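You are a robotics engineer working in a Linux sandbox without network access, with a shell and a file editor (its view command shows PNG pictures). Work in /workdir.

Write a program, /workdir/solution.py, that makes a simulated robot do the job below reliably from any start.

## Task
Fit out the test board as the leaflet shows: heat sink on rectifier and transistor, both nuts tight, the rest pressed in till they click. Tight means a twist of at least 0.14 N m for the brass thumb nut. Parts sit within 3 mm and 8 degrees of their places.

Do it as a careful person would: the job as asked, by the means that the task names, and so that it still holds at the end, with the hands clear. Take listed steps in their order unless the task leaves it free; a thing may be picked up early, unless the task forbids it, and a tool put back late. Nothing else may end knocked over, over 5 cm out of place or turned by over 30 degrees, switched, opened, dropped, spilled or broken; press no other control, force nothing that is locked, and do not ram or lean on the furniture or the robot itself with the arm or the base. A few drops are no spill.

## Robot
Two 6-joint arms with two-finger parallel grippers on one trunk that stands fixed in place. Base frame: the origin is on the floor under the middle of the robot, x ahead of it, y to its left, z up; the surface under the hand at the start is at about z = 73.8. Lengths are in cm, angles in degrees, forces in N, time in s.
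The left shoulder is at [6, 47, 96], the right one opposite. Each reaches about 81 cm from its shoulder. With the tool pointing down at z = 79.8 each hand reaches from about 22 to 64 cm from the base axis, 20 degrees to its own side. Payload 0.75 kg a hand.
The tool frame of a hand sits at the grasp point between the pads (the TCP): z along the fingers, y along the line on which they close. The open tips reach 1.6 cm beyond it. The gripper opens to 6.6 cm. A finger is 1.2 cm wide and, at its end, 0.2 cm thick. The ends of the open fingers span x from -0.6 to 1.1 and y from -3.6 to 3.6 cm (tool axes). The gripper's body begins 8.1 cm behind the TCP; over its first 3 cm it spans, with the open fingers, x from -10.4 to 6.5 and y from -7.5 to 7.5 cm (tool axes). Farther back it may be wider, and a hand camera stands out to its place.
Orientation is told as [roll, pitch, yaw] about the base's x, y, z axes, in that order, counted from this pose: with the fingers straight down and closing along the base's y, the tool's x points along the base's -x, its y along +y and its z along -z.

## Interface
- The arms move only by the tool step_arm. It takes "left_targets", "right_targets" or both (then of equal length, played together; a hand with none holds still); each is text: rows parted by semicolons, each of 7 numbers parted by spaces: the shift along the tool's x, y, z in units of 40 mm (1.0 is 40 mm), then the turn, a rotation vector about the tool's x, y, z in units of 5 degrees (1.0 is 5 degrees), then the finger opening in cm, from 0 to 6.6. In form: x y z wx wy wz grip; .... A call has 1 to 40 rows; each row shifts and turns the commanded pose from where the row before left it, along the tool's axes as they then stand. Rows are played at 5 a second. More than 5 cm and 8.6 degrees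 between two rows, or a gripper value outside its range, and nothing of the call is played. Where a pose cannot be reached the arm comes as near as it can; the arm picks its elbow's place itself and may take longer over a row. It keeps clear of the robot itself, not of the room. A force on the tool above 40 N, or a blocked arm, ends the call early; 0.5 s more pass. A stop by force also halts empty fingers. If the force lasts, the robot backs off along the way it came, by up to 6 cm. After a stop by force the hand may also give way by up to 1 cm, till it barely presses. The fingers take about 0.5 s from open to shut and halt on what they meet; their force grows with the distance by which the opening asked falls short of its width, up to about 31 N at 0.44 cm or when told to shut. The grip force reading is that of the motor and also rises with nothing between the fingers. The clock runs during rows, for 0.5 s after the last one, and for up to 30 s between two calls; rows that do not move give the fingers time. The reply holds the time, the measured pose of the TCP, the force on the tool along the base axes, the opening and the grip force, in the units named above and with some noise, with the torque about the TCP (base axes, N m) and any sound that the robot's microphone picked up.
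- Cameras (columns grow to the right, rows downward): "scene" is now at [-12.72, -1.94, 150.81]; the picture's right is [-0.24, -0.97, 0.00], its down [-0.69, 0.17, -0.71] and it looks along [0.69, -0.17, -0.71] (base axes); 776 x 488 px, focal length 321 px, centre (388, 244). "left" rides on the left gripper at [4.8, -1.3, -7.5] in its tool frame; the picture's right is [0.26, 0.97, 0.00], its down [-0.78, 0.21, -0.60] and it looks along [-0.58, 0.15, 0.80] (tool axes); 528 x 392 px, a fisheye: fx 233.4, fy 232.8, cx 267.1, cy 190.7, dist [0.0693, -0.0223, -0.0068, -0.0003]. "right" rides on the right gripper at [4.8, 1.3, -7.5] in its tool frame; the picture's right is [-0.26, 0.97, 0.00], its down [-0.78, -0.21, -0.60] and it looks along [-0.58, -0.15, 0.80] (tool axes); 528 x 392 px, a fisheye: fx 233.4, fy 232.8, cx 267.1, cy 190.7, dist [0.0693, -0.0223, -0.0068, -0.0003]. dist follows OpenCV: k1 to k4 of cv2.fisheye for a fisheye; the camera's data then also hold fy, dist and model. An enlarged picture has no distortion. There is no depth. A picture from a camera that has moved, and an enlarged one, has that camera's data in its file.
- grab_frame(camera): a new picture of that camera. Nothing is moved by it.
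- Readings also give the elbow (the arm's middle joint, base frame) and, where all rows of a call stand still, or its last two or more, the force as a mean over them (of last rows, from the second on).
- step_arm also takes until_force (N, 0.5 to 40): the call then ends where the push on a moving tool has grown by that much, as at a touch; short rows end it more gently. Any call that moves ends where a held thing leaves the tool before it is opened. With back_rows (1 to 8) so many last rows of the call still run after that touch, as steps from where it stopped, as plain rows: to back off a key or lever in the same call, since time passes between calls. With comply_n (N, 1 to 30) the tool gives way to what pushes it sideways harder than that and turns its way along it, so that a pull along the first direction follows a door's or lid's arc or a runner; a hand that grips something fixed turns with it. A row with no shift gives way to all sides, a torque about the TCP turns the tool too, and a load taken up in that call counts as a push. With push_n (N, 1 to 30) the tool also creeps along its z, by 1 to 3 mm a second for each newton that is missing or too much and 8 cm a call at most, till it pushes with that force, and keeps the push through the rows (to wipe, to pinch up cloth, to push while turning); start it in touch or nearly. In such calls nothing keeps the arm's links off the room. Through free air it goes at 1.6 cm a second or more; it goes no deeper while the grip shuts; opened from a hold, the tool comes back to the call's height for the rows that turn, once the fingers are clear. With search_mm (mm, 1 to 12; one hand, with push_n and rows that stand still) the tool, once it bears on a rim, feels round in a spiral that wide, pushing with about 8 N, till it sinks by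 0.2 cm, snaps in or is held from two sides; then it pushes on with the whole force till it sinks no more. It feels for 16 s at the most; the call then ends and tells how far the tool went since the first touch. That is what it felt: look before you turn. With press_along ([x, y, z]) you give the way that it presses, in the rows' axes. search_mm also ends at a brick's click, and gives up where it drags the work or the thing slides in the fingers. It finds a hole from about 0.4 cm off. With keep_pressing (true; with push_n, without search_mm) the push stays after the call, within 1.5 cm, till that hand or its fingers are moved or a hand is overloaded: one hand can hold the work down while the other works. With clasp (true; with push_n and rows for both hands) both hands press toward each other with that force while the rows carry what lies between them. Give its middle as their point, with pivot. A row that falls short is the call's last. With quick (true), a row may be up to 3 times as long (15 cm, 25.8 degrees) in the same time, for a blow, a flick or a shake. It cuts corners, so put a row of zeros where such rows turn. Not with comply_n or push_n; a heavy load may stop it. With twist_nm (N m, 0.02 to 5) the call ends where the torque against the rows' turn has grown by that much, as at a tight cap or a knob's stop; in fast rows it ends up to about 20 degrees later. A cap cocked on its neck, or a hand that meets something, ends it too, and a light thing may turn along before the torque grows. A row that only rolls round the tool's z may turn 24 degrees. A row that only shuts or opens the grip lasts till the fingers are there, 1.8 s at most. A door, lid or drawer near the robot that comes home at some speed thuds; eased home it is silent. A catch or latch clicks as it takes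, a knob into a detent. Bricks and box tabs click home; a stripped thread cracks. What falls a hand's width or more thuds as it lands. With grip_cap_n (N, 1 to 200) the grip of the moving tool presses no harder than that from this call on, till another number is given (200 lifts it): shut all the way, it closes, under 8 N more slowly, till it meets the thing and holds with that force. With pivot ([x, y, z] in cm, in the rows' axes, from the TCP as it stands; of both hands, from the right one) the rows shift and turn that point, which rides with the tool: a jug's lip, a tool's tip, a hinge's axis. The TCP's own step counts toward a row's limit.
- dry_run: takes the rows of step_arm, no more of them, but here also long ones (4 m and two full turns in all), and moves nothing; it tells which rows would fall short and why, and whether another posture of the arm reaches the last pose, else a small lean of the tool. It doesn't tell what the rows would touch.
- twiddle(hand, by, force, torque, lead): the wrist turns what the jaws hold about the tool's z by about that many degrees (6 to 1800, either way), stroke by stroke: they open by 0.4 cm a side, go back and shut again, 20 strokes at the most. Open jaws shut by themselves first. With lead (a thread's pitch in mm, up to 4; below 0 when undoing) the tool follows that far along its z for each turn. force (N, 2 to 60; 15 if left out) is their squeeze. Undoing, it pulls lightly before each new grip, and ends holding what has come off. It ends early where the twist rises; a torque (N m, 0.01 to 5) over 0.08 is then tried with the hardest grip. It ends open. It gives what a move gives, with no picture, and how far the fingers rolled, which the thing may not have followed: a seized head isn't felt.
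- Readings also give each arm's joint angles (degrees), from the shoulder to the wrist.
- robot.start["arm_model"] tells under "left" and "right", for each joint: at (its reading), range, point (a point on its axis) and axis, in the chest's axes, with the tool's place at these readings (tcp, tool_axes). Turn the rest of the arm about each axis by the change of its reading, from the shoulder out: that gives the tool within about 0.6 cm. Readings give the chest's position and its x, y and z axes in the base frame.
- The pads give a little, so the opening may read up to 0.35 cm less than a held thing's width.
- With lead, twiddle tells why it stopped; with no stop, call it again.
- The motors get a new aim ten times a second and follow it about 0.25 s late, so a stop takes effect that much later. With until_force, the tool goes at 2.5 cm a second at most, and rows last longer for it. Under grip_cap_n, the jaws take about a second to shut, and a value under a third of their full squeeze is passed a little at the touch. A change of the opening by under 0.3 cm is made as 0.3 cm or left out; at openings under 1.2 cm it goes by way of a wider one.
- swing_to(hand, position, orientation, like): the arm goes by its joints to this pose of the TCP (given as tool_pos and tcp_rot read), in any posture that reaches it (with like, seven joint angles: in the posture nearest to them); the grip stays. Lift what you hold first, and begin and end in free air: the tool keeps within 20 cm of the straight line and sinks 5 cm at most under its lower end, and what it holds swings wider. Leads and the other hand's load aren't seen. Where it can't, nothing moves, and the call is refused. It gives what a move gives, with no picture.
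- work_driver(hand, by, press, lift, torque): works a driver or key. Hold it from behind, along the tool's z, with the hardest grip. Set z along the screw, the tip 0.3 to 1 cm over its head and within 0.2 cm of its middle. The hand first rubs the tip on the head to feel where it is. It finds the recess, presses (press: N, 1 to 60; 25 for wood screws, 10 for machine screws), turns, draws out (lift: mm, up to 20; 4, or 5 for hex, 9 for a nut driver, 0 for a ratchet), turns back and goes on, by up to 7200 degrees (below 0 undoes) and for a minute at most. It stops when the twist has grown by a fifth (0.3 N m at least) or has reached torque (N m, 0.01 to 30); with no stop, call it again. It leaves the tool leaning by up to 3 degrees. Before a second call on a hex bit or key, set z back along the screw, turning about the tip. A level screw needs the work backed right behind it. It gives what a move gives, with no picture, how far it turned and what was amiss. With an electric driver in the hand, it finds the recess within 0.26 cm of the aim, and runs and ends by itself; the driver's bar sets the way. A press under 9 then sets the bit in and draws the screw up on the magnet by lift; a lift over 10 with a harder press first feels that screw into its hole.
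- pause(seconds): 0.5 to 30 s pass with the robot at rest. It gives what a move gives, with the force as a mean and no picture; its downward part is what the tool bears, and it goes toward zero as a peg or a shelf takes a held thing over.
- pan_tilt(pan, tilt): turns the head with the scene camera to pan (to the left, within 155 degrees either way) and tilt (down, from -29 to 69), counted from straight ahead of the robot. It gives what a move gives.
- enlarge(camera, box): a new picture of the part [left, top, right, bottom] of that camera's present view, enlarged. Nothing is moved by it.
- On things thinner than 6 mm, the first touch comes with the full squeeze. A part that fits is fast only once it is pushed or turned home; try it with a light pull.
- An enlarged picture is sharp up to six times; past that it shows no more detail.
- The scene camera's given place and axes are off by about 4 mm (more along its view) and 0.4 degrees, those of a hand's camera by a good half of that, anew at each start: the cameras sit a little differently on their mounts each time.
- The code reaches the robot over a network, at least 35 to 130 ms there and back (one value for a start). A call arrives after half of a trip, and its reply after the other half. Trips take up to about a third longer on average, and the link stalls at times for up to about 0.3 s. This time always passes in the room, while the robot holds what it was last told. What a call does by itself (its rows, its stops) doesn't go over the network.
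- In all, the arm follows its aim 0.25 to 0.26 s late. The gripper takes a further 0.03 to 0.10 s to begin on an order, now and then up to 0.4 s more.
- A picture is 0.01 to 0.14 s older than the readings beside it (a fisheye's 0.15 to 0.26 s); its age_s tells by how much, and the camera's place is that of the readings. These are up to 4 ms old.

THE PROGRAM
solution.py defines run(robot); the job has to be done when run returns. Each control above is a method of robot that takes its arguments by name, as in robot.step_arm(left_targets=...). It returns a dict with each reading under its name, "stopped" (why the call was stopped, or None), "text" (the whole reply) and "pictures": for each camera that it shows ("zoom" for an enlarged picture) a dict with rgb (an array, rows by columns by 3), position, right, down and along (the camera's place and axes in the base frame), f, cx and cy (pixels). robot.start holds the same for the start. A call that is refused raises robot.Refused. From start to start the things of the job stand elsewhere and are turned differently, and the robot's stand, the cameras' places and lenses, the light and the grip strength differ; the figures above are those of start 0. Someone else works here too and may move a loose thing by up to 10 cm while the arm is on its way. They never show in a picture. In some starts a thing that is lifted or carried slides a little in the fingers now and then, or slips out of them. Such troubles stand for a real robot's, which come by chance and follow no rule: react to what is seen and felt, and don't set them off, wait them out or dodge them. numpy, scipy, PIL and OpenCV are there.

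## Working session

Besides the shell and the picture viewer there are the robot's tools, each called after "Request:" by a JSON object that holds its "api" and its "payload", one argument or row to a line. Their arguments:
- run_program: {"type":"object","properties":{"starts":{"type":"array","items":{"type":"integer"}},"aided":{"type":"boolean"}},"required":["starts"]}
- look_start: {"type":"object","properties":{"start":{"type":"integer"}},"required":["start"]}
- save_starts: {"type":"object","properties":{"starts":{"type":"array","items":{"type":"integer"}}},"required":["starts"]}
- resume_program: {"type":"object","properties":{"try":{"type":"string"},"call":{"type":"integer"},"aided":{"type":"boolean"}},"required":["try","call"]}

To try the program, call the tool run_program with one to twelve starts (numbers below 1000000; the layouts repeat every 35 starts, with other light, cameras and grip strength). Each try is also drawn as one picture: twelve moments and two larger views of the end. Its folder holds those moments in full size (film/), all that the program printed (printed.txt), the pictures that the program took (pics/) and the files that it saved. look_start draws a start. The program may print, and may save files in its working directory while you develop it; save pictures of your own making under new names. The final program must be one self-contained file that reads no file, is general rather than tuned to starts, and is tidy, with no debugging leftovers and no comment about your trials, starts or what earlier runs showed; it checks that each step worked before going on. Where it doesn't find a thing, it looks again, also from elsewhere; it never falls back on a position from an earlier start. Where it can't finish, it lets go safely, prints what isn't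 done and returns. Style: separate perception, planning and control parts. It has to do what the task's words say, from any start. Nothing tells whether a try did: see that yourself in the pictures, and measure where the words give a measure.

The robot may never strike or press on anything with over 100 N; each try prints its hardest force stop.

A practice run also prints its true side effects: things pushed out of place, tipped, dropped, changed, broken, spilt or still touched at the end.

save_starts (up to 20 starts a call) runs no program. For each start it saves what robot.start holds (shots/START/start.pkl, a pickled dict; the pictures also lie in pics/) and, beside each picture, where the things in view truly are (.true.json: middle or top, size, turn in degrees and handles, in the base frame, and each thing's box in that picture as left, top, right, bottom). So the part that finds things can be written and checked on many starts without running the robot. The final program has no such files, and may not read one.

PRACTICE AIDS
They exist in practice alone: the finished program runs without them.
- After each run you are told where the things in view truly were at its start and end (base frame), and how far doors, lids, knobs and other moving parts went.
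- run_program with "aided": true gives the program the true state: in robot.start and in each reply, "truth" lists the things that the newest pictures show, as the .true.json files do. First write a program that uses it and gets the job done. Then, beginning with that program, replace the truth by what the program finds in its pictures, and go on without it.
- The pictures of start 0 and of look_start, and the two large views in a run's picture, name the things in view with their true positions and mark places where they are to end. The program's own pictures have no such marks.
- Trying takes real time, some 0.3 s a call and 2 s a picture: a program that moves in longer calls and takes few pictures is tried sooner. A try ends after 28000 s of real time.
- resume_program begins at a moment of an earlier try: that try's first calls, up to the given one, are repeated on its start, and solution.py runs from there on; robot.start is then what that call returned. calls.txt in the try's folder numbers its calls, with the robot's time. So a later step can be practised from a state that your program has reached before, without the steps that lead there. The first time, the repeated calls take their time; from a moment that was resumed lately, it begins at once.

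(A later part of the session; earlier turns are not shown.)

```bash
cd /workdir; cat src/k_skills.py
```

```text
# =============================================================================================
# Control: handling parts
# =============================================================================================

class Hold:
    """A part between an arm's fingers; grip is its pose in the tool's frame, first_grip that since it last slid."""

    def __init__(self, arm, part, grip, width):
        self.arm, self.part, self.width = arm, part, width
        self.grip = self.first_grip = grip

    def follow(self):
        self.part.pose = self.arm.tool @ self.grip

    def tool_for(self, T, height=0.0):
        """The tool's pose with which the part is at a pose, or so far over it."""
        return shifted(T, UP * height) @ inverse(self.grip)

    @property
    def firm(self):
        return abs(self.arm.width - self.width + 0.1) < 0.45 * min(1.0, self.width)


class Worker:
    """The skills: moving about, picking parts up, setting them down and fixing them in their places."""

    PARKING = {"left": pose(TOOL_DOWN, (30.0, 44.0, 105.0)), "right": pose(TOOL_DOWN, (30.0, -44.0, 105.0))}
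    TOUCH, NUDGE, PRESSES, HARD_PRESS = 2.5, 7.0, (15.0, 21.0, 27.0), 33.0
    GENTLE_GRIP, FULL_GRIP = 8.0, 200.0

    def __init__(self, rig, arms, scene, planner):
        self.rig, self.arms, self.scene, self.planner = rig, arms, scene, planner
        self.hold, self.wrenches, self.nuts_tight = None, {}, False
        self.clicked, self.jammed = set(), set()

    def terrain(self):
        """Everything but a held part; a blanket lies over the table while no part is known."""
        parts = self.scene.others(self.hold and self.hold.part)
        return Terrain(self.rig.board, parts, TABLE_HEIGHT + 5.0 * (not self.scene.parts))

    def parked(self, arm):
        return norm(arm.tool[:3, 3] - self.PARKING[arm.hand][:3, 3]) < 6

    def park(self, arm):
        """Takes an arm out of the way, where it also sheds the drift that many calls leave in its commanded pose."""
        q = arm.chain.posture(self.PARKING[arm.hand])
        if not self.parked(arm):
            self.go(arm, q, FULL_OPENING)
        if arm.calls > 10:
            arm.swing(q)

    def clear_view(self):
        for arm in self.arms.values():
            self.park(arm)

    def go(self, arm, q, opening=None):
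        points = [finger_points(arm.width), finger_points(opening or arm.width), PALM_POINTS]
        if self.hold and self.hold.arm is arm:
            points.append(apply(self.hold.grip, skin(self.hold.part.kind.solids, 0.5)))
        if arm.chain.room(q) < -4:
            raise Mishap("a pose is out of reach")
        arm.follow(route(arm.chain, arm.q, q, self.terrain(), np.vstack(points)), opening=opening)

    def travel(self, arm, q, opening=None):
        """Takes an arm to a posture over all things, with the other arm out of the way."""
        for other in self.arms.values():
            if other is not arm or arm.calls > 40 and not self.hold:
                self.park(other)
        self.go(arm, q, opening)

    def close_look(self, point, span, axis=None, shunned=()):
        """Takes a hand's camera to a point, and returns the view."""
        hand, q = self.planner.viewpoint(point, span, self.terrain(), self.arms, axis, shunned)
        self.travel(self.arms[hand], q, FULL_OPENING)
        return self.scene.look(hand, point, span + 4.0)

    def inspect(self, part):
        """Unless it is known how a part lies, looks at it closely, from more sides if need be."""
        eyes = [view.eye for view in part.views]
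        for _ in range(0 if part.views and part.sureness >= 0.9 else 4):
            view = self.close_look(part.centre, part.kind.span, part.pose[:3, 2] if part.sureness < 1 else None, eyes)
            self.scene.examine(part, view)
            eyes.append(view.eye)
            if part.well_known:
                return

    def pick(self, part, transfer):
        """Takes hold of a part. False if it turns out to lie otherwise than was planned for."""
        arm, kind = self.arms[transfer.hand], part.kind
        tool = transfer.start @ transfer.grasp
        height = part.corners[:, 2].max() + 1.3 - apply(tool, TIP)[2]
        opening = min(FULL_OPENING, transfer.width + self.planner.ROOM_TO_PICK)
        self.travel(arm, arm.chain.posture(shifted(tool, UP * height)), opening)
        self.scene.examine(part, self.scene.look_at(arm.hand, part))
        start = kind.nearest_like(part.pose, transfer.start)
        change = difference(start, transfer.start)
        if norm(change[:3]) > 0.5 or norm(change[3:]) > 8:
            return False
        tool = start @ transfer.grasp
        arm.follow(arm.line(shifted(tool, UP * height), tool))
        miss = arm.close_in(tool)
        note("arrive", miss, difference(arm.tool, tool)[3:])  #DEV
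        part.views = []
        if norm(miss[:2]) > 0.38 or abs(miss[2]) > 0.45:
            raise Mishap(f"the fingers didn't get down around the {kind.name}")
        for squeeze in (self.GENTLE_GRIP, self.FULL_GRIP):
            arm.set_fingers(0.0, grip_cap_n=squeeze)
            note("width", squeeze, arm.width, round(transfer.width, 2), arm.reply[arm.hand + "_grasp_force"])  #DEV
            grip = inverse(arm.tool) @ start
            grip[1, 3] -= apply(grip @ transfer.grasp, TIP)[1]
            hold, width = Hold(arm, part, grip, transfer.width), arm.width
            if not hold.firm:
                arm.set_fingers(opening, grip_cap_n=self.FULL_GRIP)
                raise Mishap(f"the fingers closed to {width:.1f} cm on the {kind.name}")
        self.hold = hold
        return True

    def carry(self, T, height):
        """Takes the held part to a height over a pose and looks how it now sits in the fingers."""
        hold = self.hold
        self.travel(hold.arm, hold.arm.chain.posture(hold.tool_for(T, height)))
        hold.follow()
        if not hold.firm:
            raise Mishap(f"the {hold.part.kind.name} has slipped")
        self.scene.see_held(hold)
        if not np.isfinite(self.planner.cost_to_leave(hold, T[None], self.terrain())[0]):
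            note("would collide or not reach")  #DEV
            if self.planner.strain(hold.arm.hand, hold.tool_for(T, 0.6)) == np.inf:
                raise Mishap(f"the {hold.part.kind.name} has turned in the fingers")

    def lower(self, T, top, bottom, force):
        """Lowers the held part gently between two heights over a pose, and tells how far from that pose it stops."""
        hold, arm = self.hold, self.hold.arm
        above = hold.tool_for(T, top)
        clear = shifted(arm.tool, UP * max(0.0, top - difference(arm.tool @ hold.grip, T)[2]))
        path = [arm.line(clear, above, above, step=0.3), arm.line(hold.tool_for(T, bottom), step=0.15, start=above)]
        arm.bear_down(np.vstack(path), force)
        hold.follow()
        if not hold.firm:
            raise Mishap(f"the {hold.part.kind.name} has slipped")
        return difference(hold.part.pose, T)[:3]

    def release(self, room):
        """Opens the fingers and lifts them off the part."""
        hold, arm = self.hold, self.hold.arm
        arm.relax()
        hold.follow()
        arm.set_fingers(min(FULL_OPENING, hold.width + room))
        self.hold = None
        with contextlib.suppress(Slip):
            arm.rise(hold.part.corners[:, 2].max() + 1.5 - apply(arm.tool, TIP)[2])
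        arm.regain()

    def put_down(self, T):
        """Sets the held part on the table and sees how it stands."""
        hold = self.hold
        self.carry(T, 1.6)
        off = self.lower(T, 0.6, -0.15, 1.5)
        note("put down", off)  #DEV
        if off[2] > 0.6:
            raise Mishap(f"the {hold.part.kind.name} met something over the table")
        self.release(self.planner.ROOM_TO_PICK)
        self.scene.examine(hold.part, self.scene.look_at(hold.arm.hand, hold.part))

    def set_aside(self):
        """Sets the held part down at a free spot: in a way that it can rest or, failing that, as it is held."""
        hold, kind = self.hold, self.hold.part.kind
        hold.arm.rise(2.5)
        hold.follow()
        self.scene.see_held(hold)
        terrain = self.terrain()
        poses = (np.array(self.planner.staging_poses(kind, terrain, RESTS[kind]))[:, None] @ kind.alike).reshape(-1, 4, 4)
        costs = self.planner.cost_to_leave(hold, poses, terrain)
        if not np.isfinite(costs.min()):
            poses = np.array(self.planner.staging_poses(kind, terrain, [standing(kind, hold.part.pose[:3, :3])]))
            costs = self.planner.cost_to_leave(hold, poses, terrain)
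        if not np.isfinite(costs.min()):
            raise Mishap(f"there is no way to set the {kind.name} down")
        self.put_down(poses[costs.argmin()])

    def touch_rim(self, seat, entry):
        """Sets the held part down beside the opening; tells its height there, and how far it drifted on the way."""
        aside = unit(self.hold.arm.tool[:3, 1] * (1, 1, 0))
        aside *= 0.45 if aside @ seat[:3, 2] > -0.02 else -0.45
        for level in entry - np.array([0.0, 0.2, 0.4]):
            off = self.lower(shifted(seat, aside), level + 0.45, level - 0.2, self.TOUCH)
            note(" rim", aside[:2], "->", off[:2], "z %.2f" % (off[2] - entry), truth(self.hold.part))  #DEV
            if level - 0.22 < off[2] < entry + 0.45:
                return off[2], off * (0.4, 0.4, 0)
        raise Mishap(f"the {self.hold.part.kind.name} doesn't come to rest where it should")

    def feel_way_in(self, place, goal):
        """Brings the held part into the mouth of its socket or onto its studs, and returns its seat's pose."""
        hold, arm = self.hold, self.hold.arm
        seat = self.rig.board @ goal
        self.carry(seat, place.entry + 1.6)
        enough = min(0.33, 0.75 * place.entry)
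        for _ in range(3):
            arm.follow(arm.line(shifted(arm.tool, UP * 0.3), hold.tool_for(seat, place.entry + 0.6)))
            hold.follow()
            fit = self.scene.see_over_board(hold)
            frame = hold.part.pose @ inverse(fit.pose)
            seat = frame @ goal
            hunch = Hunch(frame[:3, :3] @ fit.covariance[:3, :3] @ frame[:3, :3].T,
                          unit(hold.part.centre - apply(arm.tool, CAMERA_PLACES[arm.hand])))
            rim, drift = self.touch_rim(seat, place.entry)
            hunch.add_height(rim - place.entry + 0.04)
            for count in range(6):
                aim = hunch.best_aim()
                above = shifted(seat, aim - drift)
                off = self.lower(above, rim + 0.4, rim - 0.12, self.TOUCH) + aim - drift
                note(" peck", aim[:2], "->", off[:2], "drop %.2f" % (rim - off[2]), difference(hold.part.pose, seat)[3:], truth(hold.part, place))  #DEV
                if 0.08 < rim - off[2] < enough:
                    push = self.NUDGE if place.fixing == CLICKED else self.TOUCH
                    arm.bear_down(arm.line(hold.tool_for(above, rim - 0.45), step=0.15), push)
                    hold.follow()
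                    off = difference(hold.part.pose, seat)[:3]
                    note("  on", off[:2], "drop %.2f" % (rim - off[2]), truth(hold.part, place))  #DEV
                    enough = max(0.2, enough - 0.04 * (count > 0))
                if rim - off[2] > enough:
                    return shifted(seat, off * (1, 1, 0) + UP * (rim - place.entry))
                hunch.add_miss(off)
                rim = min(max(rim, off[2] - 0.1), place.entry + 0.3)
                drift += (off - aim) * (1, 1, 0) / (count + 3)
        raise Mishap(f"the {hold.part.kind.name} didn't go into its place")

    def sink(self, seat, force, kept=0.0):
        """Pushes the held part on down to its seat, and tells how high over that it stays."""
        hold, arm = self.hold, self.hold.arm
        arm.bear_down(arm.line(hold.tool_for(seat, -0.05), step=0.15), force, 3, kept)
        hold.follow()
        note(" sink", force, difference(hold.part.pose, seat), arm.sounds, truth(hold.part))  #DEV
        return difference(hold.part.pose, seat)[2]

    def set_in(self, place, goal, force):
        """Brings the held part all the way into its place, and returns its seat's pose."""
        for _ in range(3):
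            seat = self.feel_way_in(place, goal)
            if self.sink(seat, force) < (0.22 if place.fixing == LAID else 0.3):
                return seat
            self.hold.arm.rise(place.entry + 0.5)
        raise Mishap(f"the {place.kind.name} doesn't go down in its place")

    def check_seat(self, part, place, hand):
        """Looks from a hand, and then from the head with the arms out of the way, whether a part is in its place."""
        views = [self.scene.board_view(hand, part.centre, part.kind.span + 7.0)]
        self.clear_view()
        if not self.scene.see_in_place(part, place, views + [self.scene.board_overview()]):
            self.jammed.add(place)
            raise Mishap(f"the {part.kind.name} isn't seen in its place")

    def lay(self, place, goal):
        part, arm = self.hold.part, self.hold.arm
        seat = self.set_in(place, goal, self.TOUCH)
        if angle_between(goal[:3, 2], UP) > 1:
            downhill = unit(seat[:3, 2] * (1, 1, 0))
            arm.bear_down(arm.line(shifted(arm.tool, 0.2 * downhill), step=0.07), 1.0, kept=1.0)
        self.release(self.planner.ROOM_TO_FREE)
        self.check_seat(part, place, arm.hand)

    def click(self, place, goal):
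        """Presses the held part in, no harder than it needs; a last push on its top follows if the grip won't do."""
        part, arm = self.hold.part, self.hold.arm
        arm.sounds = []
        try:
            seat, kept = self.set_in(place, goal, self.NUDGE + 2.0), self.NUDGE
            for force in self.PRESSES:
                if not arm.heard_click:
                    self.sink(seat, force, kept)
                    kept = force
        except Mishap:
            if not arm.heard_click:
                raise
        self.release(self.planner.ROOM_TO_FREE)
        if arm.heard_click:
            part.pose = self.rig.board @ goal
            self.clicked.add(place)
        else:
            self.check_seat(part, place, arm.hand)
            if not self.press_top(part, place):
                raise Mishap(f"the {part.kind.name} didn't click")

    def press_top(self, part, place):
        """Pushes on the top of a part in its place with shut fingers; True if it clicks."""
        for shift in (0.0, 0.25):
            hand, tool = self.planner.pusher(part, self.terrain(), shift)
            arm = self.arms[hand]
            self.travel(arm, arm.chain.posture(shifted(tool, UP * 1.5)), 0.0)
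            arm.follow(arm.line(shifted(tool, UP * 0.4)))
            arm.sounds, kept = [], 0.0
            for force in (self.PRESSES[1], self.HARD_PRESS):
                if not arm.heard_click:
                    arm.bear_down(arm.line(shifted(tool, -UP * 0.15), step=0.15), force, 4, kept)
                    note(" top", force, difference(arm.tool, tool), arm.sounds, truth(part))  #DEV
                    kept = force
            arm.relax()
            arm.rise(2.0)
            if arm.heard_click:
                self.clicked.add(place)
                return True
        self.jammed.add(place)
        return False

    def screw(self, place, goal):
        """Puts the held nut on its stud."""
        nut, arm = self.hold.part, self.hold.arm
        self.feel_way_in(place, shifted(goal, -UP * FIRST_THREAD))
        arm.bear_down(arm.line(shifted(arm.tool, -UP * 0.15)), self.TOUCH)
        self.release(self.planner.ROOM_TO_PICK)
        self.take_on(nut, place)

    def take_on(self, nut, place):
        self.wrenches[place], self.nuts_tight = Wrench(self, nut, place), False

    def fix_as_it_sits(self, part, place):
        """Finishes a part that is found in its place already; False if it isn't there or has to be set in anew."""
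        if not part.sits_at(self.rig.board @ place.pose, 0.75 if place.fixing == SCREWED else 0.3):
            return False
        if place in self.jammed:
            self.jammed.remove(place)
            return False
        if place.fixing == SCREWED:
            self.take_on(part, place)
        return place.fixing != CLICKED or place in self.clicked or self.press_top(part, place)

    def tighten_nuts(self):
        """Tightens both nuts by turns, for one alone would lever the heat sink off the parts under it."""
        first, second = self.wrenches.values()
        first.run_down()
        second.run_down()
        second.tighten(3)
        first.tighten(3)
        second.tighten(5)
        self.nuts_tight = True


class Wrench:
    """Turns a nut on its stud stroke by stroke, and keeps count of how high it stands over the heat sink."""

    NEARLY_DOWN, DOWN = 0.08, 0.05
    TWIST = 0.18

    def __init__(self, worker, nut, place):
        self.worker, self.scene, self.nut, self.place = worker, worker.scene, nut, place
        self.foot = apply(worker.rig.board, place.at)
        self.height, self.shift = FIRST_THREAD, np.zeros(3)
        self.stalls = 0
        self.ratchet = self.arm = None
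        self.seen_height()

    def seen_height(self):
        self.worker.clear_view()
        height = self.scene.see_nut(self.nut, self.place, [self.scene.board_overview()])
        note("nut height", height, self.height, truth(self.nut))  #DEV
        if height is None:
            raise Mishap("the nut isn't seen on its stud")
        return height

    def approach(self):
        """Brings the open fingers down around the nut."""
        worker = self.worker
        self.ratchet = worker.planner.ratchet(self.foot, Terrain(worker.rig.board, self.scene.others(self.nut)))
        self.arm = arm = worker.arms[self.ratchet.hand]
        middle = self.ratchet.poses(2 * self.ratchet.step, self.height)[1]
        worker.travel(arm, arm.chain.posture(shifted(middle, UP * 1.8)), self.ratchet.opening)
        self.shift = apply(self.scene.board_view(arm.hand, self.nut.centre, 12.0)[1], self.place.at) - self.foot
        arm.follow(arm.line(shifted(middle, self.shift + UP * 0.5)))

    def stroke(self, angle):
        """Takes the nut, turns it by up to an angle and lets go."""
        arm, ratchet = self.arm, self.ratchet
        tools = pose(None, self.shift) @ ratchet.poses(angle, self.height)
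        way_back = pose(None, self.shift + UP * (max(self.height, 0.0) + 0.3)) @ ratchet.between(arm.tool, tools[0])
        arm.follow(paced(arm.chain.posture(np.concatenate([way_back, tools[:1]]))), familiar=True)
        for _ in range(3):
            miss = apply(arm.tool, TIP) - apply(tools[0], TIP)
            if norm(miss) < 0.25:
                break
            arm.follow(arm.line(shifted(tools[0], UP * 0.4), tools[0]))
        path = paced(arm.chain.posture(tools))
        push, twist = 2.0 * (self.height > FIRST_THREAD - PITCH), self.TWIST * (self.height < self.DOWN)
        path = np.vstack([path, path[-1]])
        aims = arm.aims(path, [arm.chain.torques(q, push, twist) for q in path])
        arm.set_fingers(0.0)
        if abs(arm.width - self.nut.kind.size[0]) > 0.55:
            arm.set_fingers(ratchet.opening)
            raise Mishap("the fingers don't find the nut on its stud")
        try:
            arm.play(aims)
            self.stalls += self.height < self.DOWN
        except Mishap as mishap:
            print("A stroke on the nut ended early:", mishap)
        note("stroke", "miss", miss, "end", difference(arm.tool, tools[-1])[[0, 1, 2, 5]], "w", arm.width, "Mz", arm.reply[arm.hand + "_moment"][2], "h %.3f" % self.height, (truth(self.nut) or "")[15:])  #DEV
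        arm.set_fingers(ratchet.opening)
        self.height -= PITCH * ratchet.step * (len(tools) - 1) / 360
        if arm.astray or arm.calls > 80:
            arm.regain()
            self.approach()

    def run_down(self):
        """Turns the nut down till it is seen to be just short of the heat sink."""
        for _ in range(4):
            if self.height < self.NEARLY_DOWN + 0.01:
                return
            self.approach()
            while self.height > self.NEARLY_DOWN + 0.005:
                self.stroke((self.height - self.NEARLY_DOWN) / PITCH * 360)
            self.arm.rise(2.5)
            seen = self.seen_height()
            self.height = seen - 0.05 if seen > self.NEARLY_DOWN + 0.15 else self.height
        raise Mishap("the nut doesn't run down its stud")

    def tighten(self, stalls):
        """Turns the nut on till it has withstood the hardest grip in so many strokes in a row.

        Each stroke ends half a flute on, so the flutes show whether the nut has followed.
        """
        if self.stalls >= stalls:
            return
        self.approach()
        before = self.scene.see_flutes(self.nut, self.arm.hand)
        while self.stalls < stalls:
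            if self.height < -0.3:
                raise Mishap("the nut doesn't get tight")
            flutes = 0.5 if self.stalls or self.ratchet.stroke < 1.5 * 360 / FLUTES else 1.5
            self.stroke(flutes * 360 / FLUTES)
            after = self.scene.see_flutes(self.nut, self.arm.hand)
            note("flutes", flutes, "%.1f" % (np.degrees(np.angle(after * np.conj(before))) / FLUTES), "%.1f" % abs(after), (truth(self.nut) or "")[5:])  #DEV
            if abs(np.angle(after * np.conj(before))) > 0.9:
                self.stalls = 0
            before = after
        self.arm.rise(2.5)
```

```bash
cd /workdir; cat src/m_job.py src/j_arm.py
```

```text
# =============================================================================================
# The job
# =============================================================================================

class Job:
    """Works through the leaflet, and gets over mishaps by looking again and trying anew."""

    TRIES_IN_A_ROW, TRIES_IN_ALL = 8, 40

    def __init__(self, robot):
        self.troubles = (Mishap, robot.Refused, ValueError)
        self.rig = Rig(robot.start)
        self.arms = {hand: Arm(robot, self.rig, hand) for hand in HANDS}
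        self.scene = Scene(robot, self.rig, self.arms)
        self.planner = Planner(self.rig)
        self.worker = Worker(self.rig, self.arms, self.scene, self.planner)
        self.prepared = self.checked = False

    def prepare(self):
        """Clears the view, finds the board, calibrates both arms against it and finds the parts."""
        for hand, arm in self.arms.items():
            arm.swing(arm.chain.posture(Worker.PARKING[hand]))
        self.scene.find_board()
        for hand, arm in self.arms.items():
            seen = 0
            for q in self.planner.board_views(hand):
                self.worker.travel(arm, q)
                seen += self.scene.sight_board(hand)
            if seen < 2:
                raise Mishap(f"the {hand} hand's camera doesn't show the board")
        self.survey()
        self.prepared = True

    def survey(self):
        self.worker.clear_view()
        pictures = self.scene.overview()
        self.scene.survey(pictures)
        if self.scene.missing():
            self.scene.search(pictures, anyhow=True)
        note("survey: missing", [kind.name for kind in self.scene.missing()])  #DEV

    def searches(self):
        """Looks for the missing parts ever more thoroughly, and yields before and after each look."""
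        yield
        for _ in range(2):
            self.survey()
            yield
        for point in self.scene.scan_points():
            with contextlib.suppress(Unreachable):
                self.scene.search([Features(self.worker.close_look(point, 18.0), point)], anyhow=True)
                yield

    def choice(self, place):
        """The loose part that is meant for a place; of two of a kind, the left one goes to the left place."""
        parts = sorted(self.scene.loose(place.kind), key=lambda part: -part.centre[1])
        rank = sum(other.kind is place.kind and other.at[0] < place.at[0] for other in self.scene.open_places())
        there = [part for part in parts if norm(part.centre - apply(self.rig.board, place.at)) < 2.0]
        return there[0] if there else parts[min(rank, len(parts) - 1)]

    def part_for(self, place):
        """A loose part for a place, which a close look has borne out."""
        for _ in self.searches():
            while self.scene.loose(place.kind):
                with contextlib.suppress(NotThere):
                    part = self.choice(place)
                    self.worker.inspect(part)
                    return part
        raise Mishap(f"no {place.kind.name} is found")

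    def bring(self, place):
        """Takes a part to a place, regrasping it on the table as needed, and fixes it there."""
        worker, part = self.worker, self.part_for(place)
        fix = {LAID: worker.lay, SCREWED: worker.screw, CLICKED: worker.click}[place.fixing]
        for _ in range(7):
            worker.inspect(part)
            if worker.fix_as_it_sits(part, place):
                break
            transfer = self.planner.first_transfer(part, place, self.scene.others(part))
            if worker.pick(part, transfer):
                if transfer.final:
                    fix(place, inverse(self.rig.board) @ transfer.end)
                    break
                worker.put_down(transfer.end)
        else:
            raise Mishap(f"the {place.kind.name} keeps lying wrong")
        part.place = place

    def free_hands(self):
        """Sets down what is still held, and takes both arms out of the way."""
        worker, hold = self.worker, self.worker.hold
        for arm in self.arms.values():
            if arm.astray and not (hold and hold.arm is arm and hold.firm):
                arm.set_fingers(min(max(arm.width + 0.8, 3.0), FULL_OPENING), grip_cap_n=Worker.FULL_GRIP)
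            arm.regain()
        if hold and hold.firm:
            worker.set_aside()
        elif hold:
            worker.hold = None
            self.scene.forget(hold.part)
        worker.clear_view()

    def recover(self):
        """Frees the hands after a mishap, notes where they were, and looks at the board and the table anew."""
        for hand, arm in self.arms.items():
            if not self.worker.parked(arm):
                self.planner.failures.setdefault(hand, []).append(arm.tool)
        self.free_hands()
        self.scene.review()
        self.survey()

    def advance(self):
        """Does the next thing that the leaflet asks for; at the end, looks whether all is still in place."""
        places = self.scene.open_places()
        step = [place for place in places if place.step == places[0].step]
        if not self.prepared:
            self.prepare()
        elif (not step or step[0].fixing == CLICKED) and not self.worker.nuts_tight:
            self.worker.tighten_nuts()
        elif step:
            self.bring(self.planner.next_place(step, [part for part in self.scene.parts if part.place]))
        else:
            self.worker.clear_view()
            self.scene.review()
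            self.checked = not self.scene.open_places()

    def build(self):
        in_a_row = in_all = 0
        while not self.checked and in_a_row < self.TRIES_IN_A_ROW and in_all < self.TRIES_IN_ALL:
            try:
                if in_a_row and self.prepared:
                    self.recover()
                self.advance()
                in_a_row, self.planner.failures = 0, {}
                on_progress(self)  #DEV
            except self.troubles as trouble:
                in_a_row, in_all = in_a_row + 1, in_all + 1
                print("Trouble:", trouble)
                on_mishap(self)  #DEV

    def give_up(self):
        """Lets go safely and tells what isn't done."""
        for _ in range(2 * self.prepared):
            try:
                self.free_hands()
            except self.troubles as trouble:
                print("Trouble:", trouble)
        undone = [f"{place.kind.name} not in place" for place in self.scene.open_places()]
        undone += ["nuts not tight"] * (not self.worker.nuts_tight)
        print("Not done:", ", ".join(undone) or "the last check of the board")


def run(robot):
    job = Job(robot)
    job.build()
    if job.checked:
        print("The board is fitted out.")
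    else:
        job.give_up()


# =============================================================================================
# Control: one arm
# =============================================================================================

class Arm:
    """Moves an arm by rows, leading each joint by what friction, weight and a wanted push take away.

    What is still missed at the end of a free move goes into a bias, which holds near that place.
    """

    PLAY = np.array([0.28, 0.27, 0.40, 0.12, 0.13, 0.30])
    PLAY_UNDER_WEIGHT = np.array([0.0, 0.064, 0.0, 0.0, 0.0, 0.0])
    SAG = np.array([0.0, 0.16, 0.15, 0.8, 0.5, 0.0])
    GIVE = np.array([0.6, 0.21, 0.21, 1.12, 0.54, 1.4])

    def __init__(self, robot, rig, hand):
        self.robot, self.hand = robot, hand
        self.chain, self.nominal = rig.chains[hand], rig.nominal[hand]
        self.opening = FULL_OPENING
        self.bias, self.doubt = np.zeros(6), 3.0
        self.play_of_joints = self.PLAY.copy()
        self.sounds, self.astray, self.calls = [], False, 0
        self.read(robot.start)
        self.command = self.nominal.forward(self.q)

    def read(self, reply):
        self.reply = reply
        self.q = self.nominal.joints(read_tool(reply, self.hand), read_joints(reply, self.hand))
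        self.width = reply[self.hand + "_width"]
        self.sounds += re.findall("snap|pop", "".join(re.findall("heard.*", reply.get("text", ""))))

    @property
    def tool(self):
        return self.chain.forward(self.q)

    @property
    def heard_click(self):
        """Whether a catch has taken, and not let go again, since the list of sounds was last emptied."""
        return self.sounds[-1:] == ["snap"]

    def aim(self, q, way=0.0, load=0.0):
        """The command that takes the joints to q, coming this way (per joint 1, -1, or 0 to rest there)."""
        weight = self.chain.weight(q)
        aim = q + way * (self.play_of_joints + self.PLAY_UNDER_WEIGHT * abs(weight)) - self.SAG * weight + self.GIVE * load
        return nudged(self.nominal.forward(np.clip(aim, self.nominal.low, self.nominal.high)), self.bias)

    def swing(self, q):
        """A move by the joints through free air, after which the commanded pose is known exactly."""
        self.bias, self.doubt = np.zeros(6), 3.0
        T = self.aim(q)
        angles = Rotation.from_matrix(T[:3, :3] @ TOOL_DOWN).as_euler("xyz", degrees=True)
        self.read(self.robot.swing_to(hand=self.hand, position=T[:3, 3].tolist(), orientation=angles.tolist(),
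                                      like=np.insert(q, 2, 0.0).tolist()))
        self.command, self.astray, self.calls = T, False, 0

    def play(self, aims, openings=None, **options):
        """Sends commanded poses as rows."""
        openings = [self.opening] * len(aims) if openings is None else openings
        rows, last = [], self.command
        for aim, opening in zip(aims, openings):
            start, step = last, difference(aim, last)
            count = 1 + int(max(norm(step[:3]) / 4.6, norm(step[3:]) / 8.2))
            for i in range(count):
                between = nudged(start, step * (i + 1) / count)
                relative = inverse(last) @ between
                rows.append((between, np.r_[relative[:3, 3] / 4, to_rotvec(relative[:3, :3]) / 5, opening]))
                last = between
        for first in range(0, len(rows), 40):
            batch = rows[first:first + 40]
            text = ";".join(" ".join("%.5f" % value for value in row) for _, row in batch)
            self.read(self.robot.step_arm(**{self.hand + "_targets": text}, **options))
            self.command, self.opening, self.calls = batch[-1][0], batch[-1][1][6], self.calls + 1
            trouble = self.reply["stopped"] or "".join(re.findall("out of reach.*", self.reply["text"]))
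            if trouble:
                self.command, self.astray = self.nominal.forward(self.q), True
                raise (Slip if "left the tool" in trouble else Mishap)(f"the {self.hand} arm stopped: {trouble}")

    def aims(self, path, loads=None):
        """Commands for joint postures, one a row, each with the torques that the joints are to give."""
        aims, last, way = [], self.q, np.zeros(6)
        for i, q in enumerate(path):
            moving = np.abs(q - last) > 0.03
            way, last = np.where(moving, np.sign(q - last), way), np.where(moving, q, last)
            aims.append(self.aim(q, way, 0.0 if loads is None else loads[i]))
        return aims

    def follow(self, path, opening=None, familiar=False):
        """Goes through joint postures and comes to rest at the last, in free air; a new opening is taken halfway.

        familiar tells that the bias was learnt there.
        """
        path = [self.chain.eased(q) for q in path]
        goal = self.nominal.forward(path[-1])
        change = difference(goal, self.nominal.forward(self.q))
        distance = 0.0 if familiar else norm(change[:3]) + norm(change[3:]) / 3
        self.bias *= max(0.0, 1 - distance / 60)
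        self.doubt = min(3.0, self.doubt + (0.1 if familiar else 0.03) + (distance / 12) ** 2)
        aims = self.aims(path)
        aims += aims[-1:] * 2 + [self.aim(path[-1])]
        self.play(aims, [self.opening if opening is None or 2 * i < len(path) else opening for i in range(len(aims))])
        self.learn_play(*self.nominal.posture(np.array(aims[-2:]))[:, 0])
        gain = self.doubt / (self.doubt + 1)
        self.bias += gain * np.clip(difference(goal, self.nominal.forward(self.q)), -0.6, 0.6)
        self.doubt *= 1 - gain

    def close_in(self, tool):
        """Corrects the way to a pose till the fingertips are there or stand on something; tells how far off they stay."""
        miss, before = apply(self.tool, TIP) - apply(tool, TIP), 1.1
        for _ in range(4):
            if norm(miss) < 0.17 or miss[2] > max(0.3, before - 0.06):
                break
            self.follow(self.line(tool))
            miss, before = apply(self.tool, TIP) - apply(tool, TIP), miss[2]
        return miss

    def learn_play(self, leading, resting):
        """Learns the waist's play from how far it stayed behind the last command that led it."""
        if abs(leading - resting) > 0.05:
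            behind = np.clip(np.sign(leading - resting) * (leading - self.q[0]), 0.1, 0.5)
            self.play_of_joints[0] += 0.08 * (behind - self.play_of_joints[0])

    def bear_down(self, path, force, rows=3, kept=0.0):
        """Goes through joint postures, keeping one downward push at the fingertips, and then builds up another."""
        path = [self.chain.eased(q) for q in path]
        forces = np.r_[np.full(len(path), kept), np.linspace(kept, force, rows + 1)[1:], force]
        self.play(self.aims(path + path[-1:] * (rows + 1), np.outer(forces, self.chain.torques(path[-1], 1.0))))

    def line(self, *poses, step=0.5, start=None):
        """Postures along straight ways through tool poses."""
        tools, start = [], self.tool if start is None else start
        for T in poses:
            change = difference(T, start)
            count = max(1, math.ceil(max(norm(change[:3]), norm(change[3:]) / 4) / step))
            tools += [nudged(start, change * (i + 1) / count) for i in range(count)]
            start = T
        path = self.chain.posture(np.array(tools))
        if not np.isfinite(path).all():
            raise Mishap("a pose is out of reach")
        return path

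    def rise(self, height):
        self.follow(self.line(shifted(self.tool, UP * height)))

    def relax(self):
        """Takes all push off the tool where it stands."""
        self.play([self.aim(self.q)] * 2)

    def regain(self):
        """After a stop, whose commanded pose isn't told, rises into free air and takes up a known one."""
        if self.astray:
            self.rise(4.0)
            self.swing(self.chain.posture(shifted(self.tool, UP)))

    def set_fingers(self, opening, **options):
        self.play([self.command] * 3, [opening] * 3, **options)
```

```bash
cd /workdir; cp -r src src_044; ls runs | tail -40 | tr '\n' ' '; grep -h "in place?" runs/04[0-4]*/log.txt | cut -c1-190 | awk '{ if ($0 !~ / 0 \[/) print }' | head -40; grep -h "in place?" runs/04[0-4]*/log.txt | wc -l; cat dev/z5.py; cat dev/harness.py | head -120
```

```text
040_start3 040_start5 040_start7 041_start1 041_start5 041_start8 042_start1 042_start11 042_start12 042_start18 042_start2 042_start4 042_start6 042_start7 042_start8 042_start9 043_start18 043_start352 043_start353 043_start355 043_start357 043_start360 043_start363 043_start364 043_start365 043_start366 043_start367 043_start369 044_start385 044_start388 044_start389 044_start390 044_start392 044_start395 044_start398 044_start399 044_start400 044_start401 044_start402 044_start404 721 in place? black capacitor 4 [0.60 0.59 0.43 0.57 0.73] [ -0.02  -0.33   0.40 -22.44  -0.33   1.11] true [ 0.40  0.00 -0.06] yaw 91 tilt 69
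402 in place? transistor 2 [0.69 0.63 0.75 0.66 0.71] [-0.05  0.11  0.26  7.78 -1.18  2.28] true [0.80 0.80 0.44] yaw 96 tilt 0
684 in place? choke 1 [0.81 0.87 0.68 0.85 0.73] [  0.30   0.09   0.20   1.85 -11.00  -0.08] true [ 0.00 -0.10  0.24] yaw 90 tilt 12
84 in place? rectifier 2 [0.88 0.87 0.98 0.86 0.78] [ 0.01  0.21 -0.05  5.32  0.10  0.09] true [ 0.00 -0.00  0.04] yaw -90 tilt 0
151 in place? rectifier 2 [0.89 0.89 0.98 0.86 0.81] [ 0.02  0.21 -0.05  5.22  0.24  0.28] true [ 0.00 -0.00  0.04] yaw -90 tilt 0
124
import sys; exec(open('/workdir/dev/lib.py').read()); os.chdir('/tmp')
run='044_start398'; vs=[view_at(run,80),view_at(run,84)]
job=load('/workdir/runs/%s/cp84.pkl'%run); sc=job.scene
def note(*a,**k): print(*a)
part=[p for p in sc.parts if p.kind.name=='rectifier'][0]; place=PLACES[0]
views=[(v,sc.board_seen(v)) for v in vs]
gs=place.ways_to_sit(place.pose); ims=[]
for g in (gs[0],gs[2]):
    f=sc.fit_on_board(views,part,g,(0.12,0.12,0.1,2,2,3)); print(difference(f.pose,gs[0]))
    for v,b in views:
        v=sc.screened(v,part); u=v.project(part.centre); r=int(3*v.focal[0]/norm(v.eye-part.centre))
        im=draw(v,[(part.kind.shape,b@f.pose,(255,0,255))],3); x,y=(u*3).astype(int); ims.append(cv2.resize(im[max(y-3*r,0):y+3*r,max(x-3*r,0):x+3*r],(500,500),interpolation=cv2.INTER_AREA))
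savim(tile(ims,2))


# ---- development harness
import pickle,os,sys,time,io
np.set_printoptions(suppress=True,linewidth=200,precision=2,floatmode='fixed')
NAMES={'bridge rectifier':'rectifier','power transistor':'transistor','long heat sink':'heat sink','choke coil':'choke','black box capacitor':'black capacitor','grey box capacitor':'grey capacitor','small transformer':'transformer','yellow box capacitor':'yellow capacitor','plug-in relay':'relay','blue can capacitor':'blue can','purple can capacitor':'purple can','fuse carrier':'fuse carrier','control card':'control card','round buzzer':'buzzer','brass thumb nut':'nut'}
class G: tap=None; job=None; log=None; loud=False; shows=0; stop=None; cpu=time.process_time()
class Tap:
    def __init__(s,robot): s._r=robot; s.start=robot.start; s.Refused=robot.Refused; s.n=0; s.now=robot.start.get('truth') or []; s.clock=0; s.last=robot.start
    def __getattr__(s,name):
        if name.startswith('__'): raise AttributeError(name)
        def call(**kw):
            r=getattr(s._r,name)(**kw); s.n+=1; s.now=r.get('truth') or []
            if 'left_tool_pos' in r:
                s.last=r; s.clock=r['clock']
                ex=[l for l in r['text'].split('\n') if l and not l.startswith(('left_','right_','clock','chest','head','left joints','right joints','stops so far','stopped in'))]
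                if ex or r['stopped']: note('  <%s>'%name,r['stopped'] or '',' '.join(ex)[:400])
            return r
        return call
def overlay(view,kind,T):
    im=np.clip(view.image,0,255).astype(np.uint8).copy()
    i,p,a,o=kind.shape.seen_from(apply(inverse(T),view.eye)); w=apply(T,p); w=w[view.shows(w)] if len(w) else w
    for u,v in view.project(w): cv2.circle(im,(int(u*16),int(v*16)),14,(255,0,255),-1,cv2.LINE_AA,4)
    return im
def note(*a,quiet=0,show=None):
    if G.log is None: G.log=open('log.txt','a')
    n=G.tap.n if G.tap else 0
    line='%d '%n+' '.join(str(x) for x in a if x is not None)
    if show:
        os.makedirs('ov',exist_ok=True); G.shows+=1
        cv2.imwrite('ov/%04d_%d.jpg'%(n,G.shows),overlay(*show)[...,::-1])
    G.log.write(line+'\n'); G.log.flush()
    if G.loud and not quiet: print(line)
def truth(part,place=None):
    if not G.tap: return None
    l=[x for x in G.tap.now if NAMES.get(x['name'])==part.kind.name]
    if not l: return None
    x=min(l,key=lambda x:norm(np.subtract(x['centre'],part.centre))); c=np.array(x['centre'])
    B=G.job.rig.board[:3,3]; B=np.array([round((B[0]-3.3)/5)*5+3.3,round((B[1]-.2)/5)*5+.2,75.56])
    p=min((p for p in PLACES if p.kind is part.kind),key=lambda p:norm(B+[p.at[1],-p.at[0],0]-c))
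    return 'true %s yaw %.0f tilt %.0f'%(c-B-[p.at[1],-p.at[0],p.at[2]+part.kind.middle[2]],x['yaw'],x['tilt'])
class Pk(pickle.Pickler):
    def persistent_id(s,o):
        if isinstance(o,Kind): return ('k',o.name)
        if isinstance(o,Place): return ('p',PLACES.index(o))
        if isinstance(o,Tap): return ('r',0)
        if isinstance(o,type) and globals().get(o.__name__) is o and o.__module__==Job.__module__: return ('c',o.__name__)
    def reducer_override(s,o):
        if type(o).__module__==Job.__module__ and not isinstance(o,type) and hasattr(o,'__dict__') and not callable(o):
            d=dict(o.__dict__)
            if isinstance(o,View): d['image']=np.clip(o.image+0.5,0,255).astype(np.uint8)
            if isinstance(o,Planner): d['known_grasps']={}
            if isinstance(o,Job): d.pop('troubles',0)
            return (object.__new__,(type(o),),d)
        return NotImplemented
class Un(pickle.Unpickler):
    def persistent_load(s,i): return {'k':lambda:KINDS[i[1]],'p':lambda:PLACES[i[1]],'r':lambda:G.tap,'c':lambda:globals()[i[1]]}[i[0]]()
def checkpoint(job,extra=None):
    Pk(open('cp%d.pkl'%G.tap.n,'wb')).dump((job,G.tap.n,extra)); note('CHECKPOINT clock %.0f cpu %.0f'%(G.tap.clock,time.process_time()-G.cpu),[p.kind.name[:5] for p in job.scene.parts if p.place][-2:])
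def load(f):
    job,n,extra=Un(open(f,'rb')).load()
    if G.tap: G.tap.n=n
    for v in [v for p in job.scene.parts for v in p.views]+list(job.scene.lenses.values()): v.image=v.image.astype(np.float32)
    G.job=job; G.extra=extra; return job
def begin(robot,state=None):
    G.tap=Tap(robot)
    if isinstance(state,(list,tuple)): state=[s for s in state if s.split('/')[0].split('_')[1]==os.getcwd().split('_')[-1]][0]
    G.job=load('/workdir/runs/'+state) if state else Job(G.tap)
    upgrade(G.job)
    if state and 'left_tool_pos' in robot.start and max(np.abs(G.job.arms[h].q-read_joints(robot.start,h)).max() for h in HANDS)>1: print('REPLAY DIFFERS'); raise Enough
    return G.job
def upgrade(job):
    if not hasattr(job.scene,'greys'): job.scene.greys={n:np.zeros((0,3)) for n in job.scene.lenses}
    if G.tap: job.troubles=(Mishap,G.tap.Refused,ValueError)
    for o,k,v in [(job,'prepared',True),(job,'checked',False),(job.planner,'failures',{}),(job.worker,'clicked',set()),(job.worker,'jammed',set())]+[(p,'support',0.0) for p in job.scene.parts]+[(a,'calls',50) for a in job.arms.values()]:
        if not hasattr(o,k): setattr(o,k,v)
    for o,k,v in [(p,'leaning',False) for p in job.scene.parts]+[(a,k,v) for a in job.arms.values() for k,v in (('sounds',[]),('astray',False),('play_of_joints',Arm.PLAY.copy()))]:
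        if not hasattr(o,k): setattr(o,k,v)
View.cast=np.ones(3)
class Enough(Exception): pass
def on_progress(job):
    checkpoint(job)
    if G.stop and G.stop(job): raise Enough
def on_mishap(job):
    import traceback; e=sys.exc_info()[1]; note('MISHAP',e,[f.name for f in traceback.extract_tb(e.__traceback__)][1:]); checkpoint(job)
    G.mishaps=getattr(G,'mishaps',0)+1
    if G.mishaps>getattr(G,'max_mishaps',99): raise Enough
def zoom(job,hand,part):
    o='left' if hand=='right' else 'right'
    job.scene.look(o,job.arms[o].tool[:3,3]-UP*30,2); job.scene.look('scene',part.centre,5); job.scene.look(hand,part.centre,4)
_play,_aims=Arm.play,Arm.aims
def _aims2(s,path,loads=None):
    G.path=np.array(path),loads; return _aims(s,path,loads)
def _play2(s,aims,openings=None,**o):
    q0=s.q.copy(); path=getattr(G,'path',None); G.path=None; bias=np.array(s.bias)
    try: _play(s,aims,openings,**o)
    finally:
        with open('arm.pkl','ab') as f: pickle.dump(dict(n=G.tap.n,by=sys._getframe(1).f_code.co_name,hand=s.hand,q0=q0,path=path,cmd=s.nominal.posture(np.array(aims)),q=s.q.copy(),bias=bias,F=s.reply[s.hand+'_ft_force'],M=s.reply[s.hand+'_moment'],w=s.nominal.weight(s.q),tag=getattr(G,'tag',None)),f)
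Arm.play,Arm.aims=_play2,_aims2
def armlog(run):
    out=[]
    with open('/workdir/runs/%s/arm.pkl'%run,'rb') as f:
        while f.peek(1): out.append(pickle.load(f))
    return out

def dump(tag,*what):
    if not G.tap: return
    os.makedirs('dump',exist_ok=True); Pk(open('dump/%s%04d.pkl'%(tag,G.tap.n),'wb')).dump((what,G.tap.now))
_fih,_exa=found_in_hand,Scene.examine
def found_in_hand(view,kind,grip):
    h=G.tap and G.job.worker.hold
    if h: dump('hand',view,kind,grip,h.arm.tool)
    return _fih(view,kind,grip)
def _examine(s,part,view):
    dump('exam',part,view,[(p.kind,p.pose,p.place) for p in s.others(part)],s.rig.board); return _exa(s,part,view)
Scene.examine=_examine
def start_no(): return int(os.getcwd().split('start')[-1])
```

```bash
cd /workdir; cat src/d_view.py
```

```text
# =============================================================================================
# Perception: pictures, and fitting a shape's edges to them
# =============================================================================================

def sample(image, pixels):
    """Interpolated colours at an array of (column, row) places."""
    flat = np.asarray(pixels, np.float32).reshape(-1, 2)
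    count = len(flat)
    flat = np.vstack([flat, np.zeros((-count % 256 + 256 * (count == 0), 2), np.float32)]).reshape(-1, 256, 2)
    values = cv2.remap(image, flat, None, cv2.INTER_LINEAR, borderMode=cv2.BORDER_REPLICATE)
    return values.reshape(-1, *image.shape[2:])[:count].reshape(*np.shape(pixels)[:-1], *image.shape[2:])


def camera_pose(picture):
    left, _, right = np.linalg.svd(np.column_stack([picture[k] for k in ("right", "down", "along")]))
    return pose(left @ right, picture["position"])


class View:
    """A picture with its lens and the camera's pose, and the bodies known to stand in its way.

    reading is what the robot told of that pose: joint angles for a hand, the pose itself for the head.
    """

    def __init__(self, picture, camera="scene", reading=None):
        self.image = cv2.GaussianBlur(picture["rgb"].astype(np.float32), (0, 0), 0.7)
        self.pose = camera_pose(picture)
        self.camera, self.reading = camera, self.pose if reading is None else reading
        self.focal = np.array([picture["f"], picture.get("fy", picture["f"])], float)
        self.centre = np.array([picture["cx"], picture["cy"]], float) - 0.5
        self.bend = np.array(picture["dist"], float) if picture.get("model") == "fisheye" else None
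        self.size = np.array(self.image.shape[1::-1])
        self.blockers, self.cast = [], np.ones(3)

    def balanced(self, tones):
        """Tones without the camera's colour cast; what is clipped stays so."""
        return np.stack([np.interp(tones[..., i], (0, 200, 255), (0, min(200 / cast, 250), 255))
                         for i, cast in enumerate(self.cast)], -1).astype(np.float32)

    @property
    def eye(self):
        return self.pose[:3, 3]

    def within(self, frame):
        """The same view, told in another frame."""
        other, back = copy.copy(self), inverse(frame)
        other.pose = back @ self.pose
        other.blockers = [(back @ T, solids, grow) for T, solids, grow in self.blockers]
        return other

    def behind(self, bodies, point, radius):
        """The same view with those of some more bodies in its way that may hide a ball around a point.

        Each body is given by its pose, its solids and a margin.
        """
        other, ray = copy.copy(self), unit(point - self.eye)
        other.blockers, distance = list(self.blockers), norm(point - self.eye)
        for T, solids, grow in bodies:
            offsets = apply(T, [solid.middle for solid in solids]) - self.eye
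            along = np.clip(offsets @ ray, 0, distance)
            gaps = np.linalg.norm(offsets - along[:, None] * ray, axis=1) - radius * along / distance
            near = [solid for solid, gap in zip(solids, gaps) if gap < solid.reach + grow]
            other.blockers += [(T, near, grow)] if near else []
        return other

    def project(self, points):
        local = (np.asarray(points, float) - self.eye) @ self.pose[:3, :3]
        if self.bend is None:
            return self.centre + self.focal * local[..., :2] / np.maximum(local[..., 2:], 1e-3)
        off = np.maximum(np.linalg.norm(local[..., :2], axis=-1, keepdims=True), 1e-9)
        angle = np.minimum(np.arctan2(off, local[..., 2:]), 1.45)
        angle = angle * np.polyval(np.r_[self.bend[::-1], 1.0], angle ** 2)
        return self.centre + self.focal * local[..., :2] / off * angle

    def shows(self, points, border=3):
        """Which points fall inside the picture with no known body in front."""
        points = np.atleast_2d(points)
        pixels = self.project(points)
        inside = ((pixels > border) & (pixels < self.size - 1 - border)).all(1)
        inside &= unit(points - self.eye) @ self.pose[:3, 2] > (0.2 if self.bend is None else 0.6)
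        inside[inside] = self.unblocked(points[inside])
        return inside

    def unblocked(self, points):
        free = np.ones(len(points), bool)
        for T, solids, grow in self.blockers:
            back = inverse(T)
            local, eye = apply(back, points), apply(back, self.eye)
            for solid in solids:
                free[free] = ~solid.hides(local[free], eye, -grow)
        return free


class EdgeSearch:
    """Colour steps found across the edges that a shape, at a given pose, would show in a view."""

    def __init__(self, view, shape, T, reach):
        index, points, across, outline = shape.seen_from(apply(inverse(T), view.eye))
        world = apply(T, points)
        keep = view.shows(world) if len(world) else np.zeros(0, bool)
        self.view, self.index, self.points, self.outline = view, index[keep], points[keep], outline[keep]
        world, across = world[keep], across[keep] @ T[:3, :3].T
        self.pixels = view.project(world)
        along = (view.project(world + 0.01 * shape.tangents[self.index] @ T[:3, :3].T) - self.pixels) / 0.01
        outward = (view.project(world + 0.01 * across) - self.pixels) / 0.01
        self.normals = unit(along)[:, ::-1] * [1, -1]
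        self.scale = (self.normals * outward).sum(1)
        self.normals *= np.where(self.scale < 0, -1.0, 1.0)[:, None]
        self.scale = np.maximum(np.abs(self.scale), 1.0)
        self.lengths = shape.lengths[self.index] * np.linalg.norm(along, axis=1) / self.scale
        self.blur = shape.radii[self.index] * np.where(self.outline, 0.25, 0.6)
        self.stride = np.maximum(0.7, self.scale * reach / 18)
        self.offsets = np.arange(-21, 22) * self.stride[:, None]
        line = self.pixels[:, None] + self.offsets[..., None] * self.normals[:, None]
        side = unit(along)[:, None] * np.clip(0.04 * self.scale, 0.8, 3.0)[:, None, None]
        self.colours = sum(sample(view.image, line + k * side) for k in (-1, 0, 1)) / 3
        tones = np.log(self.colours + 25.0)
        steps = np.zeros_like(tones)
        steps[:, 2:-2] = (tones[:, :-4] + 2 * tones[:, 1:-3] - 2 * tones[:, 3:-1] - tones[:, 4:]) / 3
        self.strength = np.linalg.norm(steps, axis=2)
        graded = shape.graded[self.index]
        drop = np.zeros_like(self.strength)
        drop[:, 1:-1] = (self.colours[:, :-2, 0] - self.colours[:, 2:, 0]) / 160
        self.strength[graded] = np.maximum(drop[graded], 0)

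    def nearest(self, reach):
        """For each point the offset (pixels) of the likeliest step, and how clear it is (0 to 1)."""
        s = self.strength
        peak = np.zeros_like(s, bool)
        peak[:, 3:-3] = (s[:, 3:-3] >= s[:, 2:-4]) & (s[:, 3:-3] > s[:, 4:-2])
        width = np.maximum(self.scale * reach * 0.6, 1.0)[:, None]
        merit = peak * s / (s + 0.15) * np.exp(-0.5 * (self.offsets / width) ** 2)
        rows, best = np.arange(len(s)), np.clip(merit.argmax(1), 1, s.shape[1] - 2)
        a, b, c = s[rows, best - 1], s[rows, best], s[rows, best + 1]
        fraction = np.clip(0.5 * (a - c) / np.minimum(a - 2 * b + c, -1e-6), -0.5, 0.5)
        clear = (merit[rows, best] > 0) * b ** 2 / (b ** 2 + 0.06 ** 2)
        return self.offsets[rows, best] + fraction * self.stride, clear


class Fit:
    """A pose fitted to pictures: support is the share of the visible edge length that was found."""

    def __init__(self, T, prior, support=0.0, length=0.0, information=np.zeros((6, 6))):
        self.pose, self.support, self.length, self.information = T, support, length, information
        self.covariance = np.linalg.inv(prior + 0.3 * information)


def fit_shape(views, shape, T, spread, reaches=(0.3, 0.2, 0.12, 0.08, 0.05, 0.05), expected=None, pivot=None):
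    """Moves a shape till its edges lie on colour steps.

    spread holds the six standard deviations (cm, degrees) by which the pose may differ from the
    expected one, turning about a pivot; reaches are the widths searched, round by round.
    """
    expected = T if expected is None else expected
    at_pivot = np.eye(6)
    if pivot is not None:
        at_pivot[:3, 3:] = np.radians(np.cross(np.eye(3), pivot - expected[:3, 3])).T
    prior = at_pivot.T @ np.diag(1.0 / np.asarray(spread, float) ** 2) @ at_pivot
    result = Fit(T, prior)
    for reach in reaches:
        found = []
        for view in views:
            search = EdgeSearch(view, shape, T, reach)
            offset, clear = search.nearest(reach)
            found.append((search, search.pixels + offset[:, None] * search.normals, clear))
        length = sum(search.lengths.sum() for search, _, _ in found)
        if length < 0.5:
            return Fit(T, prior)
        for _ in range(3):
            information, pull, support = np.zeros((6, 6)), np.zeros(6), 0.0
            for search, targets, clear in found:
                world = apply(T, search.points)
                pixels = search.view.project(world)
                miss = ((targets - pixels) * search.normals).sum(1) / search.scale
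                slope = np.column_stack([((search.view.project(world + 0.01 * axis) - pixels) * search.normals).sum(1)
                                         for axis in np.eye(3)]) / (0.01 * search.scale[:, None])
                rows = np.hstack([slope, np.radians(np.cross(world - T[:3, 3], slope))])
                noise = np.hypot(np.maximum(0.012, 0.35 / search.scale), search.blur)
                trust = clear * search.lengths / (1 + (miss / np.maximum(reach / 3, 1.5 * noise)) ** 2) ** 2
                information += rows.T @ (rows * (trust / noise ** 2)[:, None])
                pull += rows.T @ (trust / noise ** 2 * miss)
                support += (clear * search.lengths * (np.abs(miss) < np.maximum(0.045, 3 * noise))).sum()
            T = nudged(T, np.linalg.solve(information + prior, pull + prior @ difference(expected, T)))
        result = Fit(T, prior, support / length, length, information)
    return result
```

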